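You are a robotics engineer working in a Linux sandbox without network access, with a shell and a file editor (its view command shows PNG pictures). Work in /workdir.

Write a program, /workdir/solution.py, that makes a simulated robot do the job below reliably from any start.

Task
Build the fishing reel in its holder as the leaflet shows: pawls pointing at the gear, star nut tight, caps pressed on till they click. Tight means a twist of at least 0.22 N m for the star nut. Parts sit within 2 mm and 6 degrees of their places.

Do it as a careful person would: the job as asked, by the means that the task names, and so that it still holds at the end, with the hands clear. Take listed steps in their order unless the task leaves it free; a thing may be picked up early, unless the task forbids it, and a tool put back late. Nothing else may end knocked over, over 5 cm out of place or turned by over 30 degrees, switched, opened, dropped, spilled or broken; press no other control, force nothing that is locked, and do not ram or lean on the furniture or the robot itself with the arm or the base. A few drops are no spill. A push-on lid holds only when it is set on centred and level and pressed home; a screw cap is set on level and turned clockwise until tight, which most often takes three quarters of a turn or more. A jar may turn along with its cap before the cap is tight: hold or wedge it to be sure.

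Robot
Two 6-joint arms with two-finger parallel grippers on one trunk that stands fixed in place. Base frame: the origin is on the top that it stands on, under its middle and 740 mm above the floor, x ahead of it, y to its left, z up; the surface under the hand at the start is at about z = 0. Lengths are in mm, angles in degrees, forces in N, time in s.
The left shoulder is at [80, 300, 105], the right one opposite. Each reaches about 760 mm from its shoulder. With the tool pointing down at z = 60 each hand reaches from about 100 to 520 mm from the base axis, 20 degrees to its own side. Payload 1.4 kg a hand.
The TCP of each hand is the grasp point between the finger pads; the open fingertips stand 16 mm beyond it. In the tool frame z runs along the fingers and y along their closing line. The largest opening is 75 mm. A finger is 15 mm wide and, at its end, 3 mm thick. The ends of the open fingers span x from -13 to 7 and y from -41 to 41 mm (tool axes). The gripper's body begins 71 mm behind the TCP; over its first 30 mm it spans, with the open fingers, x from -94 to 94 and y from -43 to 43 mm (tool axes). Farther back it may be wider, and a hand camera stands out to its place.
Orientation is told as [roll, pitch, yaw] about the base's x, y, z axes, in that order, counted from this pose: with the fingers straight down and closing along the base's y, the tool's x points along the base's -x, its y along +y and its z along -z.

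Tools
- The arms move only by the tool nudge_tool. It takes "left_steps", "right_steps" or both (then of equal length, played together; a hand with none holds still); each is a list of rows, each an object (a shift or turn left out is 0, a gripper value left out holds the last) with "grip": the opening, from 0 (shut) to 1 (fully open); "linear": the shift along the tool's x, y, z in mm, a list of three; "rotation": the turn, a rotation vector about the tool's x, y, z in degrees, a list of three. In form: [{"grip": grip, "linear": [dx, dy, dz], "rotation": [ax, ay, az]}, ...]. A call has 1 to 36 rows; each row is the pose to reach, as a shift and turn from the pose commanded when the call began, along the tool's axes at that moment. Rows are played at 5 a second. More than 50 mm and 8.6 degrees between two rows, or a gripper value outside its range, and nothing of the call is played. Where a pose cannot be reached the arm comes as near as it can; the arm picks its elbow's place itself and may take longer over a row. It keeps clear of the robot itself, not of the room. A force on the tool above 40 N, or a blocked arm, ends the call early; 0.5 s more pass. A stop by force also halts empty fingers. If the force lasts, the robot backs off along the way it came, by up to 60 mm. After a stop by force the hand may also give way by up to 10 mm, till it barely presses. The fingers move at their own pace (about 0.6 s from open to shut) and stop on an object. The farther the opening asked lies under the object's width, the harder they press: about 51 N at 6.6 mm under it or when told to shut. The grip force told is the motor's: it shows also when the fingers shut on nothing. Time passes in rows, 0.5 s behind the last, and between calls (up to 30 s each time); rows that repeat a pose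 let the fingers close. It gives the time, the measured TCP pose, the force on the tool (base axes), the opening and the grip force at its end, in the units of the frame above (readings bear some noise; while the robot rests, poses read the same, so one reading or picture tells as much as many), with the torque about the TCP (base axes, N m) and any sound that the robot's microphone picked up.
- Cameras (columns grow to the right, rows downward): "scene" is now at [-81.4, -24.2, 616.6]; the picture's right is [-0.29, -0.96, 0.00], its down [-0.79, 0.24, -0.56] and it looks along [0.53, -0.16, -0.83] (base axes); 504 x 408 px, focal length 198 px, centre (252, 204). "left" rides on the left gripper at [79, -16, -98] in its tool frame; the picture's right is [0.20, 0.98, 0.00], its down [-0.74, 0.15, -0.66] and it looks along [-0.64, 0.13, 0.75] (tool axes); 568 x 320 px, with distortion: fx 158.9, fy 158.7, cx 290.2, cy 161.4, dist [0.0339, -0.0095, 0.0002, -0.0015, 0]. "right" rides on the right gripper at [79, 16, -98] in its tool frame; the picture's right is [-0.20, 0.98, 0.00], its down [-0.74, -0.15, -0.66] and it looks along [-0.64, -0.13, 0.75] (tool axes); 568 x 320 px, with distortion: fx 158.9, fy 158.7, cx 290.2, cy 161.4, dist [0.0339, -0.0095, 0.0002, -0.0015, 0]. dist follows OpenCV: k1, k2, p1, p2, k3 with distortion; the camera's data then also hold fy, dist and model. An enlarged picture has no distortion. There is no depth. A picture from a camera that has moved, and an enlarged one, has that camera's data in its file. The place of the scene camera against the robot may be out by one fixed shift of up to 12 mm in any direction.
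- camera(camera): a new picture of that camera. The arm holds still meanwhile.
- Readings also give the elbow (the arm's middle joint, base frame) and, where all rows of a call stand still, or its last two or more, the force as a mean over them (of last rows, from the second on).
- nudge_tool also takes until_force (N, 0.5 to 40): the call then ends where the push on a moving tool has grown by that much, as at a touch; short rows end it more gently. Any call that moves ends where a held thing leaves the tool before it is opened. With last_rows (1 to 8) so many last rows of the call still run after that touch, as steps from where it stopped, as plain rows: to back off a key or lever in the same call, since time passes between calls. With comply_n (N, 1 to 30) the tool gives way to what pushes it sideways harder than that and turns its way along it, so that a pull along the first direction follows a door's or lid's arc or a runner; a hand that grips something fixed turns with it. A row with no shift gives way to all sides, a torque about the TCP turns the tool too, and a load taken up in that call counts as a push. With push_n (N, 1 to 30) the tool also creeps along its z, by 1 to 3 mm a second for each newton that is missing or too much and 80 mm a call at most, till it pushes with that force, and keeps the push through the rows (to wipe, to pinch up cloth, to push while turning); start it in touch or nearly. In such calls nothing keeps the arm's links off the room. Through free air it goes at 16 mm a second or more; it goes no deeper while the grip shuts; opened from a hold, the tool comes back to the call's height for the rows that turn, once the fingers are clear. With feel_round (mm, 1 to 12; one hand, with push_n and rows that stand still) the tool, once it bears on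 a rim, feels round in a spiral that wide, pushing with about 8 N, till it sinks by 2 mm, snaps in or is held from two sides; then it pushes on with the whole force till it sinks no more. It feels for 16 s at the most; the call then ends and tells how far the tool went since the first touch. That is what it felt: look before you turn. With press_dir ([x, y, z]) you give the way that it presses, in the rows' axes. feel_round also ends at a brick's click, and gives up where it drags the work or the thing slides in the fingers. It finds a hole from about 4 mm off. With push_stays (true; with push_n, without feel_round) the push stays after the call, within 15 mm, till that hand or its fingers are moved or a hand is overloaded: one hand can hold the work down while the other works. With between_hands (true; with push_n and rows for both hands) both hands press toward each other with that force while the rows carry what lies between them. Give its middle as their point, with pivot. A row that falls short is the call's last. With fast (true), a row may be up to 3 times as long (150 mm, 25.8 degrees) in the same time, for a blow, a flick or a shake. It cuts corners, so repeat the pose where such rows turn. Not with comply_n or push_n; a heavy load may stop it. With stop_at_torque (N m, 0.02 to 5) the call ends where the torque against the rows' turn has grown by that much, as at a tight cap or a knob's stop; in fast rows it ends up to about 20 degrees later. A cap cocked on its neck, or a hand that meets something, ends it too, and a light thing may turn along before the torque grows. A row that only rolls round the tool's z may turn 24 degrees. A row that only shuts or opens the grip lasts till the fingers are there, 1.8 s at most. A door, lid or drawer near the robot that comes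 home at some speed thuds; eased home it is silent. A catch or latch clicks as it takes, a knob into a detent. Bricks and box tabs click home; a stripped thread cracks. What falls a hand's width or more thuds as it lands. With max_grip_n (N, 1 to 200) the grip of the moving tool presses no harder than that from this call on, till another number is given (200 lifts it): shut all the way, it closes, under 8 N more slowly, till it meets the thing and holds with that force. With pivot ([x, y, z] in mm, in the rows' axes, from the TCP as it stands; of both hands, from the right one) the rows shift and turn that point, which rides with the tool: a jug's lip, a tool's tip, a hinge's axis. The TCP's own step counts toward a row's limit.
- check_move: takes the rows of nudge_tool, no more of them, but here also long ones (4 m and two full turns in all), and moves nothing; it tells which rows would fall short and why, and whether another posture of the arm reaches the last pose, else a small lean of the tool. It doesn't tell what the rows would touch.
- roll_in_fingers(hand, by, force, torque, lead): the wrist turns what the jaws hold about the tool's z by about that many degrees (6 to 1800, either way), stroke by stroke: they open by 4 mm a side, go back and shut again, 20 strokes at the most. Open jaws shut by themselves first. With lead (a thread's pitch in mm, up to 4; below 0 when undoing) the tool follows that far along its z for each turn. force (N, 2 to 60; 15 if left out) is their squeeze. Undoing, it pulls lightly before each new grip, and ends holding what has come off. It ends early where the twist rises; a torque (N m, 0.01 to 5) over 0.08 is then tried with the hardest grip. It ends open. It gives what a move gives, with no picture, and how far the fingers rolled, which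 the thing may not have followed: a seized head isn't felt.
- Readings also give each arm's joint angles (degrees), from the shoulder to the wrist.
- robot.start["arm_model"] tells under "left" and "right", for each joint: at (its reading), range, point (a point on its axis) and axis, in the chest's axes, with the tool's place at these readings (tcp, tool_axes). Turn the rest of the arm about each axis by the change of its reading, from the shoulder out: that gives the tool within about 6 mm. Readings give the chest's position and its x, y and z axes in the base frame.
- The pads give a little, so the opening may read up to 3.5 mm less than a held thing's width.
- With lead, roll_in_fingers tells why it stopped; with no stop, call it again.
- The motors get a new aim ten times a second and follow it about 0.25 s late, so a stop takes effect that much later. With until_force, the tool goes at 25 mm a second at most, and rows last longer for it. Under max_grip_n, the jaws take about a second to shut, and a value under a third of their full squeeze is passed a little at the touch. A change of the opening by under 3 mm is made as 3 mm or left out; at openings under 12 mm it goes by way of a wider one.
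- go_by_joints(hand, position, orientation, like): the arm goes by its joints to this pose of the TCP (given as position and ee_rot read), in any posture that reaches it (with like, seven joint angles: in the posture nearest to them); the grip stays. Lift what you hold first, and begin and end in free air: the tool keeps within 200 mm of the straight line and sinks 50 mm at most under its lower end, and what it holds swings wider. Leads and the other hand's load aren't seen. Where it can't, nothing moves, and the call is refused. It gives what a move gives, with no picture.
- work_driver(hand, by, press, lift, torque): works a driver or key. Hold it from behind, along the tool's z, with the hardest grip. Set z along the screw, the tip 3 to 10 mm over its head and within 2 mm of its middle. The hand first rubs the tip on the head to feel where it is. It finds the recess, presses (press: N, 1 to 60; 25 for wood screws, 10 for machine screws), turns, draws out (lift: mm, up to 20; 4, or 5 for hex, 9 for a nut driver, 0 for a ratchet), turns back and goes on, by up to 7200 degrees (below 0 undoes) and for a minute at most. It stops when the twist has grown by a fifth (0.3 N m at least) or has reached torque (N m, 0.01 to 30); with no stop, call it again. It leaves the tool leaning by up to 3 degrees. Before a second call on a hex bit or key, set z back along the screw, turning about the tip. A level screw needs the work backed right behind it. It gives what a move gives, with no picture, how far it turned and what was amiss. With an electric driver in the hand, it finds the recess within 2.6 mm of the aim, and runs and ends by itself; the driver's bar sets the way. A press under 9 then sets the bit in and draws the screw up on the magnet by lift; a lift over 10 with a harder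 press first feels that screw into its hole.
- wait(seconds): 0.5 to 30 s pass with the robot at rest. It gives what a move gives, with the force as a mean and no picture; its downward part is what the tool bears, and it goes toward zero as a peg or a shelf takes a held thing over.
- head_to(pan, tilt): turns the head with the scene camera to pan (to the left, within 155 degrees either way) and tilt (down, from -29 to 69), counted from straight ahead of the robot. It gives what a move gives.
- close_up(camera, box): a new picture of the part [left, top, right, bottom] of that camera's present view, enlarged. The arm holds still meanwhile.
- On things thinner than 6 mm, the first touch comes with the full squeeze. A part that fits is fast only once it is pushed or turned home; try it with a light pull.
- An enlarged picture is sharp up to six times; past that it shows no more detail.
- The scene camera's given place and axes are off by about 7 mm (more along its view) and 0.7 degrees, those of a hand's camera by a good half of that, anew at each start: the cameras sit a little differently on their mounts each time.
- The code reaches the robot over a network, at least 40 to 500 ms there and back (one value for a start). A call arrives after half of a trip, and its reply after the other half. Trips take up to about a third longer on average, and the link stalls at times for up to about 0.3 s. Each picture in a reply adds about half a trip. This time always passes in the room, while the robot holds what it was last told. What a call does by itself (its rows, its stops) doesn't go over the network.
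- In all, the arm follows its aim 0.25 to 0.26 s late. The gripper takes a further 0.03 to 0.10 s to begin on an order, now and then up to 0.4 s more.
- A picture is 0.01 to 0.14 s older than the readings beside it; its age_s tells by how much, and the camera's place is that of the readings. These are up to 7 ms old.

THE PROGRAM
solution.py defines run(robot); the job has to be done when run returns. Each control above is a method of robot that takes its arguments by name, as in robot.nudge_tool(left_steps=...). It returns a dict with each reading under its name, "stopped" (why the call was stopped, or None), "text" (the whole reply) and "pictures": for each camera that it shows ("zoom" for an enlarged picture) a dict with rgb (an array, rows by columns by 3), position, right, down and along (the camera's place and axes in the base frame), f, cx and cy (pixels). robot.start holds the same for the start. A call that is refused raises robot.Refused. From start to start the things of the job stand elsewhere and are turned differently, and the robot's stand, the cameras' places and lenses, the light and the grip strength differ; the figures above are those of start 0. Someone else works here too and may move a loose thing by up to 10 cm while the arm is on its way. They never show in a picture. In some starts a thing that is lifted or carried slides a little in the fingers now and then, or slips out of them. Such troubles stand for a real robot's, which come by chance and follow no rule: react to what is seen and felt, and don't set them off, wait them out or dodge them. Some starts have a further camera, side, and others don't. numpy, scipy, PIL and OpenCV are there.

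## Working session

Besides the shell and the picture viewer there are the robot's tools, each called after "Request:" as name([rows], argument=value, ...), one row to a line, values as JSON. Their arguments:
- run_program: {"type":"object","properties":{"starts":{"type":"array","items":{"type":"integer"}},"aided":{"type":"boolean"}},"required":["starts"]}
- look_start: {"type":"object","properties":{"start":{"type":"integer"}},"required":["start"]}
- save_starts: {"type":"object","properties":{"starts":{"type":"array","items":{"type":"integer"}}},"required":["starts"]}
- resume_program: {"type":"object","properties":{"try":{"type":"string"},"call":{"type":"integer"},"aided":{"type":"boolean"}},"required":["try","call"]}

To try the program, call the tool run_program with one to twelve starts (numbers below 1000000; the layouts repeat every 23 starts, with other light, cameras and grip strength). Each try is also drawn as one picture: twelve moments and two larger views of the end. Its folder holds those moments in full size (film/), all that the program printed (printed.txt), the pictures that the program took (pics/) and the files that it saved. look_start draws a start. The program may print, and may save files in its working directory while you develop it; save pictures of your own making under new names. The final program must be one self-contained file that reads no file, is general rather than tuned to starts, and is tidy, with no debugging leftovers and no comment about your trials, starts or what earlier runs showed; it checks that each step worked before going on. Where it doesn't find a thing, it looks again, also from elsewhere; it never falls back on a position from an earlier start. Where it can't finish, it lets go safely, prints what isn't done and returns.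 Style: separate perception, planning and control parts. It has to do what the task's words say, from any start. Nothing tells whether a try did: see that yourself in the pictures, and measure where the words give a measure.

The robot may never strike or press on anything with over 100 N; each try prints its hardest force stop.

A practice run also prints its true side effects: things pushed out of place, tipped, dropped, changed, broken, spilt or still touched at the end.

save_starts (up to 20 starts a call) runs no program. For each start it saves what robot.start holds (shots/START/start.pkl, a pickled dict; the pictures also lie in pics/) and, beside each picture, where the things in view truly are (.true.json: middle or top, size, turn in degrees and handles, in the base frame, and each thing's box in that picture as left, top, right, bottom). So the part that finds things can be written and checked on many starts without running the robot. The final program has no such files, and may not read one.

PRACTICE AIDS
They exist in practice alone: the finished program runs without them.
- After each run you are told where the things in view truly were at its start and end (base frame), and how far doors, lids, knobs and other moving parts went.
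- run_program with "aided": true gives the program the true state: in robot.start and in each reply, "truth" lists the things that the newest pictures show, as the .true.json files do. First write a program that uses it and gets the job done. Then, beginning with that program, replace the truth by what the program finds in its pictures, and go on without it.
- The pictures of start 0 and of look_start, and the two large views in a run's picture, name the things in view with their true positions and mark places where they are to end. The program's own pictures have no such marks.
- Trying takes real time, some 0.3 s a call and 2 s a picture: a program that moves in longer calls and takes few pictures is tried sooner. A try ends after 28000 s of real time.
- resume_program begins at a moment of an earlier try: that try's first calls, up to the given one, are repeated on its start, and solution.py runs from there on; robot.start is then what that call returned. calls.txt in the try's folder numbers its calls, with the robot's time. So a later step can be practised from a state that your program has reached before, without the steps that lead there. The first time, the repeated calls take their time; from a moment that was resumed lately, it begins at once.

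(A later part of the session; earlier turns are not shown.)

```bash
cd /workdir && sed -n 260,709p src/70_job.py
```

```text
            raise Stuck(f"there is no free place for the {arm.load.kind.name}")
        return self.put_under(arm)

    def put_under(self, arm):
        """Sets the load down on what is right under it."""
        arm.lower(arm.tool.raised(-arm.load.pose.p[2] - 3))
        arm.relax()
        thing = arm.load
        self.let_go(arm, LOOSE, thing.pose.p[2] + thing.kind.shape.height)
        self.forget(thing)

    def carry_to(self, arm, thing, spots, suits=lambda pose: True):
        """Sets a thing down on the first of some spots where that can be done, turned so that it suits."""
        room = self.room(arm)
        if first_grasp(room, thing) is None:
            return False
        for spot in spots:
            turns = with_twins(thing.kind, [turn for turn in thing.kind.yaws(45) if suits(Pose(spot, rot_z(turn)))])
            plan = turns and plan_move(room, thing, Pose(spot), 10, 0, LONG_LEANS, turns)
            if plan:
                self.pick(arm, thing, plan[1])
                self.set_down(arm, Pose(spot), turns)
                return True
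        return False

    def draw(self, arm, thing, least, most):
        """Draws a thing over the table, stroke by stroke, till its reach is within bounds; tells if there was a stroke."""
        def beyond():
            return max(least - arm.linkage.reach_to(thing.pose.p), arm.linkage.reach_to(thing.pose.p) - most)

        failed = []
        for count in range(8):
            left, room = beyond(), self.room(arm, [thing])
            stroke = thing.kind in DRAWN and left > 0 and plan_stroke(room, thing, min(left + 20, 45.0), failed)
            if not stroke:
                return count > 0
            self.go(arm, arm.posture.nearest_joints(stroke.poses(thing)[0].raised(22))[0], 0.0)
            for height in (14, 7):
                if not self.sight(arm, thing, 3.5):
                    raise Trouble(f"the {thing.kind.name} isn't where it was")
                arm.settle(stroke.poses(thing)[0].raised(height), within=1.5, tries=2)
            for tool in stroke.poses(thing)[::2]:
                arm.slide(tool, 5.0, free=False, push=LIGHT_PUSH)
            arm.slide(arm.tool.raised(20), free=False)
            thing.pose, thing.unsure = thing.pose.shifted(0.6 * stroke.shift), 12.0
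            if not self.sight(arm, thing, 3.0, yaw_play=15.0):
                break
            if beyond() > left - 6:
                failed.append(stroke.style)
        return True

    def in_the_way(self, arm, thing):
        """The loose thing that most keeps a hand from taking or drawing a thing, or None."""
        loose = [other for other in self.scene.near(thing.pose.p, 260, [thing]) if other.state == LOOSE and other.kind is not WASHER]
        grasp = first_grasp(self.room(arm, loose), thing)
        stroke = None if grasp else plan_stroke(self.room(arm, loose + [thing]), thing)
        tools = [thing.pose @ grasp.part.inverse()] if grasp else stroke.poses(thing) if stroke else []
        shapes = hand_shape(round(grasp.opening) if grasp else 0), camera_shape(arm.linkage.sign)

        def distance(other):
            points = other.pose(other.kind.shape.cloud)
            return min([FAR] + [shape.distances(tool.inverse()(points)).min() for tool in tools for shape in shapes])

        return min((other for other in loose if distance(other) < 25), key=distance, default=None)

    def make_handy(self, arm, thing, goal, suits=lambda pose: True, away_from=None, depth=0):
        """Takes one step toward having a thing where it suits: draws it in, carries it, or clears its neighbour away.

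        Tells whether there was such a step.
        """
        def spots(reach):
            return free_spots(self.scene, thing, arm.linkage, goal, reach, away_from)[:6]

        reach = arm.linkage.reach_to(thing.pose.p)
        bounds = min(reach + 25, CRAMPED_REACH), max(reach - 25, SHORTEST_STROKE_REACH)
        if (self.draw(arm, thing, 0.0, EASY_REACH) or self.carry_to(arm, thing, spots(320), suits)
                or reach > 590 and self.carry_to(arm, thing, spots(480))
                or first_grasp(self.room(arm), thing) is None and self.draw(arm, thing, *bounds)):
            return True
        blocker = self.in_the_way(arm, thing)
        if blocker is None or depth > 2:
            return False
        helper = self.handiest_arm(blocker)
        return self.make_handy(helper, self.confirm(helper, blocker), goal, away_from=thing.pose.p, depth=depth + 1)

    def stand_up(self, arm, thing, goal):
        """Takes one step toward having a tipped part upright: raises it by about a quarter turn, or lays it handy for that.

        Tells whether there was such a step.
        """
        room = self.room(arm)
        grasp = righting_grasp(room, thing)
        if grasp is None:
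            return self.make_handy(arm, thing, goal, lambda pose: righting_grasp(room, Thing(thing.kind, pose)))
        self.pick(arm, thing, grasp)
        room, spots = self.room(arm), free_spots(self.scene, thing, arm.linkage, goal)[:4]
        for (kind, raised), spot in itertools.product(raised_grasps(thing.kind, grasp), spots):
            if settings_of(room, kind, raised, Pose(spot), 10, 0, turns=ALL_WAYS):
                thing.kind, arm.grasp = kind, raised
                self.set_down(arm, Pose(spot), ALL_WAYS)
                self.forget(thing)
                return True
        raise Trouble(f"the {thing.kind.name} can't be stood up")

    def set_down(self, arm, place, turns=None):
        """Sets the load down on the table."""
        setting = settings_of(self.room(arm), arm.load.kind, arm.grasp, place, 10, TABLE_DROP, turns=turns, slack=1.0)
        if setting is None:
            raise Trouble(f"the {arm.load.kind.name} can't be set down")
        place = place @ Pose(R=rot_z(setting.turn))
        self.go(arm, arm.posture.nearest_joints(place.raised(18) @ arm.grasp.part.inverse())[0])
        self.check_load(arm)
        tool = place @ arm.grasp.part.inverse()
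        arm.slide(tool.raised(6))
        arm.touch_down(tool.raised(3), 12.0 - setting.short)
        arm.relax()
        thing = arm.load
        self.let_go(arm, LOOSE, place.p[2] + thing.kind.shape.height)
        thing.pose, thing.unsure = thing.pose.raised(place.p[2] - thing.pose.p[2]), 3.0

    def let_go(self, arm, state, clear_of):
        """Opens the fingers and draws the hand straight up till its fingertips are above some height."""
        thing, opening = arm.load, arm.grasp.hold.width + 7
        thing.pose, thing.state = thing.pose.levelled(), state
        arm.load = None
        arm.open(opening)
        arm.slide(arm.tool.raised(max(clear_of + 6 - arm.tool((0, 0, FINGERTIP))[2], 5)), 12.0)
        arm.grasp = None


class Builder(Bench):
    """Fits the parts one after the other."""

    def __init__(self, robot):
        super().__init__(robot)
        self.fitted, self.fitter = {}, None
        self.twist, self.tight_grips = 0.0, 0

    def seat_pose(self, seat):
        return self.scene.one(seat.base).pose @ seat.pose

    def built(self, but):
        """The things that sit on other seats than one, each centred on its pin."""
        for seat, thing in self.fitted.items():
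            if seat is not but and seat.base is not HOLDER:
                thing.pose = Pose(self.seat_pose(seat).p, thing.pose.R)
        return [thing for seat, thing in self.fitted.items() if seat is not but]

    def best_plan(self, thing, seat, leans):
        """The arm that can best bring a thing to a seat, with cost and grasp; or None."""
        plans = [(plan_move(self.room(arm), thing, self.seat_pose(seat), seat.rise, seat.drop, leans), arm)
                 for arm in self.arms if thing.kind is seat.kind]
        plans = [(arm, *plan) for plan, arm in plans if plan and plan[0] < WORST_PLAN]
        return min(plans, key=lambda plan: plan[1], default=None)

    def fetch(self, seat):
        """Gets a part for a seat into a hand that can fit it; a hand that leans far has to do only where no other can."""
        goal = self.seat_pose(seat).p
        for leans in (LEANS,) if seat.kind is WASHER else (UPRIGHT_LEANS, LEANS):
            for _ in range(8):
                self.search(seat.kind)
                known = self.scene.loose(seat.kind)[:seat.kind.count]
                plans = {thing: self.best_plan(thing, seat, leans) for thing in known if thing.merit > 0.8 * known[0].merit}
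                thing = min(plans, key=lambda thing: plans[thing][1] if plans[thing] else WORST_PLAN)
                arm = plans[thing][0] if plans[thing] else self.handiest_arm(thing)
                thing = self.confirm(arm, thing)
                plan = self.best_plan(thing, seat, leans)
                if plan and plan[0] is arm:
                    self.pick(arm, thing, plan[2])
                    return arm
                if thing.kind is not seat.kind:
                    hope = self.stand_up(arm, thing, goal)
                else:
                    hope = plan or self.make_handy(arm, thing, goal, lambda pose: self.best_plan(Thing(seat.kind, pose), seat, leans))
                if not hope:
                    break
        self.forget(thing)
        raise Trouble(f"the {seat.kind.name} can't be brought to its place")

    def sight_seat(self, arm, seat):
        """Looks at the load, the holder and the thing that carries the seat."""
        holder, base = self.scene.one(HOLDER), self.scene.one(seat.base)
        near = arm.eye.view(arm.tool([(0, 0, FINGERTIP)]), 4.0 if seat.kind.shape.radius < 30 else 2.0)
        views = (arm.eye.view([holder.middle - ahead * unit(flat(arm.tool.R[:, 0]))], 1.8) for ahead in (0, 60, 120))
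        wide = next(filter(None, views), None)
        if wide is None:
            raise Trouble("the holder is out of sight")
        if arm.load:
            self.check_load(arm, view=near)
            for view in (near, wide):
                view.blockers.append((arm.load.kind.shape, arm.grasp.part))
        built = self.built(seat)
        seated = [self.fitted[seat]] if seat in self.fitted and not arm.load else []
        found = arm.eye.insist(wide, holder, [thing.placed for thing in seated + built], 0.25, play=holder.unsure / 2, yaw_play=0.5)
        holder.unsure = 0.4
        if base is not holder:
            for thing in [thing for thing in built if thing is base or thing.kind is SPOOL and thing.turned]:
                others = [other.placed for other in seated + built if other is not thing]
                found = arm.eye.follow(wide, thing, others, 0.2, 0.7, 2.0) or found
            whole = Shape(Placed(thing.kind.shape, base.pose.inverse() @ thing.pose)
                          for thing in self.built(seat) if thing.pose.p[2] >= base.pose.p[2])
            found = arm.eye.follow(near, base, [thing.placed for thing in seated], 0.2, 0.7, 1.0, shape=whole) or found
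        if not found:
            raise Trouble(f"the {base.kind.name} doesn't show")

    def insert(self, arm, seat):
        """Brings the load over its seat, lines it up by sight and lowers it."""
        kind = arm.load.kind
        setting = settings_of(self.room(arm), kind, arm.grasp, self.seat_pose(seat), seat.rise, seat.drop, slack=1.0)
        if setting is None:
            raise Trouble(f"the {kind.name} has to be taken anew")

        def tool(height):
            return (self.seat_pose(seat) @ Pose(R=rot_z(setting.turn))).raised(height) @ arm.grasp.part.inverse()

        def line_up(pose, **options):
            if not arm.settle(pose, arm.grasp.part.p, **options):
                raise Trouble(f"the {kind.name} can't be lined up")

        def sinks(depth, trial):
            arm.slide(tool(max(seat.rise - depth, setting.short - 1)).shifted(trial), 3.0, free=False)
            return seat.rise - self.height_over(arm, seat) > 0.7 * depth - 1.4

        over = HOLDER_TOP + SPINDLE_TOP - self.seat_pose(seat).p[2] if seat.base is not HOLDER else seat.rise
        self.go(arm, arm.posture.nearest_joints(tool(over + 15))[0])
        if over > seat.rise:
            self.sight_seat(arm, seat)
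            line_up(tool(over + 8), within=2.5, tries=1)
            arm.slide(tool(seat.rise + 12), 15.0)
        arm.clicks = 0
        for attempt, (ahead, aside) in enumerate(SEEKING):
            for height in (7, 2.5) if attempt == 0 else (2.5,):
                self.sight_seat(arm, seat)
                arm.slide(tool(seat.rise + height))
            self.sight_seat(arm, seat)
            trial = flat(arm.tool.R @ [ahead, aside, 0])
            line_up(tool(seat.rise + 2).shifted(trial))
            if all(sinks(depth, trial) for depth in (7, 12) if depth == 7 or depth <= seat.rise - setting.short + 1):
                break
            arm.slide(tool(seat.rise + 4), free=False)
        else:
            raise Trouble(f"the {kind.name} won't go on")
        self.fitted[seat] = arm.load
        if kind is NUT:
            return arm.press(arm.tool.raised(-10), 5.0)
        lowered = arm.lower(tool(setting.short))
        if seat.firm:
            arm.press(tool(setting.short), FIRM_PUSH, 0.0 if setting.short else 8.0)
        elif not setting.short or not lowered and self.height_over(arm, seat) > seat.drop + 3:
            arm.press(tool(setting.short), LIGHT_PUSH if self.height_over(arm, seat) < 3 else FIRM_PUSH / 2)
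        arm.relax()
        thing = arm.load
        self.let_go(arm, FITTED, self.seat_pose(seat).p[2] + max(seat.rise, kind.shape.height + setting.short))
        thing.pose, thing.unsure = self.seat_pose(seat) @ Pose(R=rot_z(setting.turn)), 1.0

    def see_home(self, arm, seat):
        """Looks whether a part sits on its seat, and presses it down while it doesn't."""
        thing = self.fitted[seat]
        for tries_left in (2, 1, 0):
            off = self.measure(arm, seat)
            home = off.p[2] < 4.5 and arm.clicks if seat.kind in CLICKING else off.p[2] < (1.3 if seat.firm else 2.5)
            straight = seat.kind is not PAWL or abs(off.yaw) < 3
            if home and straight or not tries_left:
                break
            if home:
                self.straighten(arm, seat, off.yaw)
            else:
                self.press_home(arm, seat, thing)
        if not home and (off.p[2] > 3.5 or seat.kind in CLICKING):
            raise Stuck(f"the {seat.kind.name} doesn't go home")
        thing.pose = Pose(self.seat_pose(seat).p, thing.pose.R)

    def straighten(self, arm, seat, turned):
        """Grips a pawl on its pin and turns it back."""
        pawl = self.fitted[seat]
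        pawl.pose = Pose(self.seat_pose(seat).p + 1.5 * UP, pawl.pose.R)
        plan = plan_move(self.room(arm, [pawl]), pawl, self.seat_pose(seat).raised(1.5), 0, 0)
        if plan:
            grasp = plan[1]
            tool = pawl.pose @ grasp.part.inverse()
            self.go(arm, arm.posture.nearest_joints(tool.raised(14))[0], grasp.opening)
            self.sight_seat(arm, seat)
            tool = Pose(self.seat_pose(seat).p + 1.5 * UP, pawl.pose.R) @ grasp.part.inverse()
            for height in (8, 0):
                arm.settle(tool.raised(height), within=0.6)
            arm.close(200.0)
            arm.slide(arm.tool.turned(rot_z(-turned), self.seat_pose(seat).p), free=False)
            arm.open(grasp.opening)
            arm.slide(arm.tool.raised(14))

    def press_home(self, arm, seat, thing):
        """Presses on a part from above with the fingertips."""
        place = Pose(self.seat_pose(seat).p, thing.pose.R)
        clear = max(seat.rise - seat.kind.shape.height, seat.drop, thing.pose.p[2] - place.p[2]) + 8
        tool = plan_press(self.room(arm, [thing]), seat.kind, place, clear)
        if tool is None:
            raise Stuck(f"the {seat.kind.name} can't be pressed home")
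        self.go(arm, arm.posture.nearest_joints(tool.raised(clear))[0], PRESSING_GAPS[seat.kind])
        self.sight_seat(arm, seat)
        arm.settle(tool.raised(clear - 4), within=0.8)
        arm.lower(tool)
        arm.press(tool, FIRM_PUSH if seat.firm else FIRM_PUSH / 2, 8.0)
        arm.relax()
        arm.slide(tool.raised(clear), 12.0)

    def measure(self, arm, seat):
        """Looks how a part sits, from elsewhere if need be; returns its pose in its seat's frame."""
        thing = self.fitted[seat]
        place = Pose(self.seat_pose(seat).p, thing.pose.R)
        others = [other.placed for other in self.scene.things if other.state == FITTED and other is not thing]

        def hidden(eye):
            return hidden_share(thing.kind.shape, place, eye, others)

        for distance in (None, 70.0, 120.0):
            joints = distance and viewpoint(self.room(arm), thing.middle, distance, hidden)
            if joints is not None:
                self.go(arm, joints, 50.0)
            if distance or hidden(arm.tool(arm.eye.mount.p)) < 0.5:
                self.sight_seat(arm, seat)
                fit = arm.eye.seated(thing.kind, Pose(self.seat_pose(seat).p, place.R), seat.rise + 2, others)
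                if fit.score > 0.3:
                    thing.pose = Pose(flat(self.seat_pose(seat).p) + fit.pose.p[2] * UP, rot_z(fit.pose.yaw))
                    return self.seat_pose(seat).inverse() @ fit.pose
        self.forget(self.fitted.pop(seat))
        raise Trouble(f"the {seat.kind.name} isn't on its seat")

    def height_over(self, arm, seat):
        return arm.load.pose.p[2] - self.seat_pose(seat).p[2]

    def screw_on(self, arm, seat):
        """Turns the nut stroke by stroke, till it is tight in two grips."""
        nut = self.fitted[seat]
        for _ in range(40):
            if not arm.load:
                arm = self.fitter = max(self.arms, key=lambda one: spanner_grasp(self.room(one), nut)[0] + 40 * (one is arm))
                self.grip_nut(arm, seat, nut)
            self.tight_grips = self.tight_grips + 1 if self.stroke(arm, seat) else 0
            arm.relax()
            nut.pose, nut.state = Pose(flat(self.seat_pose(seat).p) + nut.pose.p[2] * UP, rot_z(nut.pose.yaw)), FITTED
            arm.load = None
            arm.open(62)
            if self.tight_grips == 2:
                self.scene.one(SPOOL).turned = True
                arm.slide(arm.tool.raised(35), 12.0)
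                if self.measure(arm, seat).p[2] > 2.5:
                    raise Stuck("the star nut jams on the thread")
                return
        raise Stuck("the star nut doesn't get tight")

    def stroke(self, arm, seat):
        """Turns the nut as far as the wrist allows, by short steps once it resists; tells whether it got tight."""
        axis = self.seat_pose(seat).p
        tool = Pose(flat(axis) + (arm.load.pose.p[2] - 1) * UP, rot_z(arm.load.pose.yaw)) @ arm.grasp.part.inverse()
        left, twists = free_swing(self.room(arm), tool, axis, arm.gap), [0.0, 0.0]
        arm.slide(tool, free=False, push=5.0)
        while left > 0 and min(twists[-2:]) < TIGHT_TWIST and twists[-1] < 1.5 * TIGHT_TWIST:
            snug = self.twist > FREE_TWIST
            step = min(left, 3 if snug else 24 if self.height_over(arm, seat) < 2.5 else 75)
            tool = tool.raised(arm.tool.p[2] - 0.3 - tool.p[2])
            if not arm.swing(tool, axis, -step, 5.0, **{} if snug else {"stop_at_torque": 0.3}):
                self.twist = TIGHT_TWIST
                return False
            tool, left = tool.turned(rot_z(-step), axis), left - step
            twists.append(arm.twist)
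            self.twist = max(arm.twist, 0.9 * self.twist)
        return twists[-1] >= TIGHT_TWIST

    def grip_nut(self, arm, seat, nut):
        """Swings the open hand back over the nut, and grips it across its points."""
        for _ in range(3):
            axis, yaw = nut.pose.p, nut.pose.yaw
            grasp = spanner_grasp(self.room(arm), nut)[1]
            above = (nut.pose @ grasp.part.inverse()).raised(6)
            if norm(flat(arm.tool.p - axis)) > 15:
                self.go(arm, arm.posture.nearest_joints(above.raised(30))[0], 62)
            angle = arm.posture.read[5] - arm.posture.nearest_joints(above)[0][5]
            arm.slide(above.turned(rot_z(-angle), axis), opening=62)
            arm.swing(above.turned(rot_z(-angle), axis), axis, angle)
            self.measure(arm, seat)
            nut.pose = Pose(nut.pose.p, rot_z(yaw + wrap(nut.pose.yaw - yaw, NUT.period)))
            if abs(wrap(nut.pose.yaw - yaw)) < 8 and norm(flat(arm.tool.p - axis)) < 15:
                break
        else:
            raise Trouble("the star nut can't be gripped")
        arm.slide(nut.pose @ grasp.part.inverse(), opening=52)
        arm.settle(nut.pose @ grasp.part.inverse(), within=0.8, tries=2)
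        arm.close(200.0)
        part = arm.tool.inverse() @ nut.pose
        grasp.part = part.shifted([0, -part.p[1], 0])
        arm.load, arm.grasp, nut.state = nut, grasp, HELD

    def fit(self, seat):
        """Fits one part, and begins again where a step goes wrong."""
        slipped = False
        for arm in self.arms:
            arm.posture.shunned.clear()
        for _ in range(20):
            try:
                for arm in [arm for arm in self.arms if arm.load]:
                    self.recover(arm, seat, slipped)
                if seat not in self.fitted:
                    self.fitter = self.fetch(seat)
                    self.insert(self.fitter, seat)
                return (self.screw_on if seat.kind is NUT else self.see_home)(self.fitter, seat)
            except Trouble as trouble:
                print("Once more:", trouble)
                slipped = isinstance(trouble, Slip)
        raise Stuck(f"the {seat.kind.name} isn't fitted")

    def recover(self, arm, seat, slipped):
        """Frees a hand after a trouble. A part that slipped out right over its seat may be on it."""
        thing, place = arm.load, self.seat_pose(seat)
        over_seat = thing.kind is seat.kind and norm(flat(thing.pose.p - place.p)) < 6
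        if slipped or seat in self.fitted:
            arm.load = None
            if over_seat:
                height = np.clip(thing.pose.p[2] - place.p[2], 0, seat.rise)
                self.fitted[seat], thing.state, thing.pose = thing, FITTED, Pose(place.p + height * UP, rot_z(thing.pose.yaw))
            else:
                self.forget(thing)
            arm.open(arm.grasp.hold.width + 7)
        arm.slide(arm.tool.raised(max(place.p[2] + seat.rise + 12 - thing.pose.p[2], 12) if over_seat else 12), free=False)
        if arm.load:
            self.put_aside(arm)

    def finish(self):
        """Sets down what is still in a hand, right below it if nowhere else, and draws the arms aside."""
        for arm in sorted(self.arms, key=lambda arm: arm.load is None):
            for step in (self.put_aside, self.put_aside, self.put_under):
                with contextlib.suppress(Trouble, Stuck):
                    if arm.load:
                        step(arm)
            with contextlib.suppress(Trouble):
                self.park(arm)


def run(robot):
    builder, done = Builder(robot), 0
    try:
        builder.start()
        builder.find_holder()
        for seat in STEPS:
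            builder.fit(seat)
            done = max(done, SEATS.index(seat) + 1)
        print("The reel is built.")
    except (Stuck, Trouble) as reason:
        print(f"Stopped: {reason}. Not done:", ", ".join(seat.kind.name for seat in SEATS[done:]))
    finally:
        builder.finish()
```

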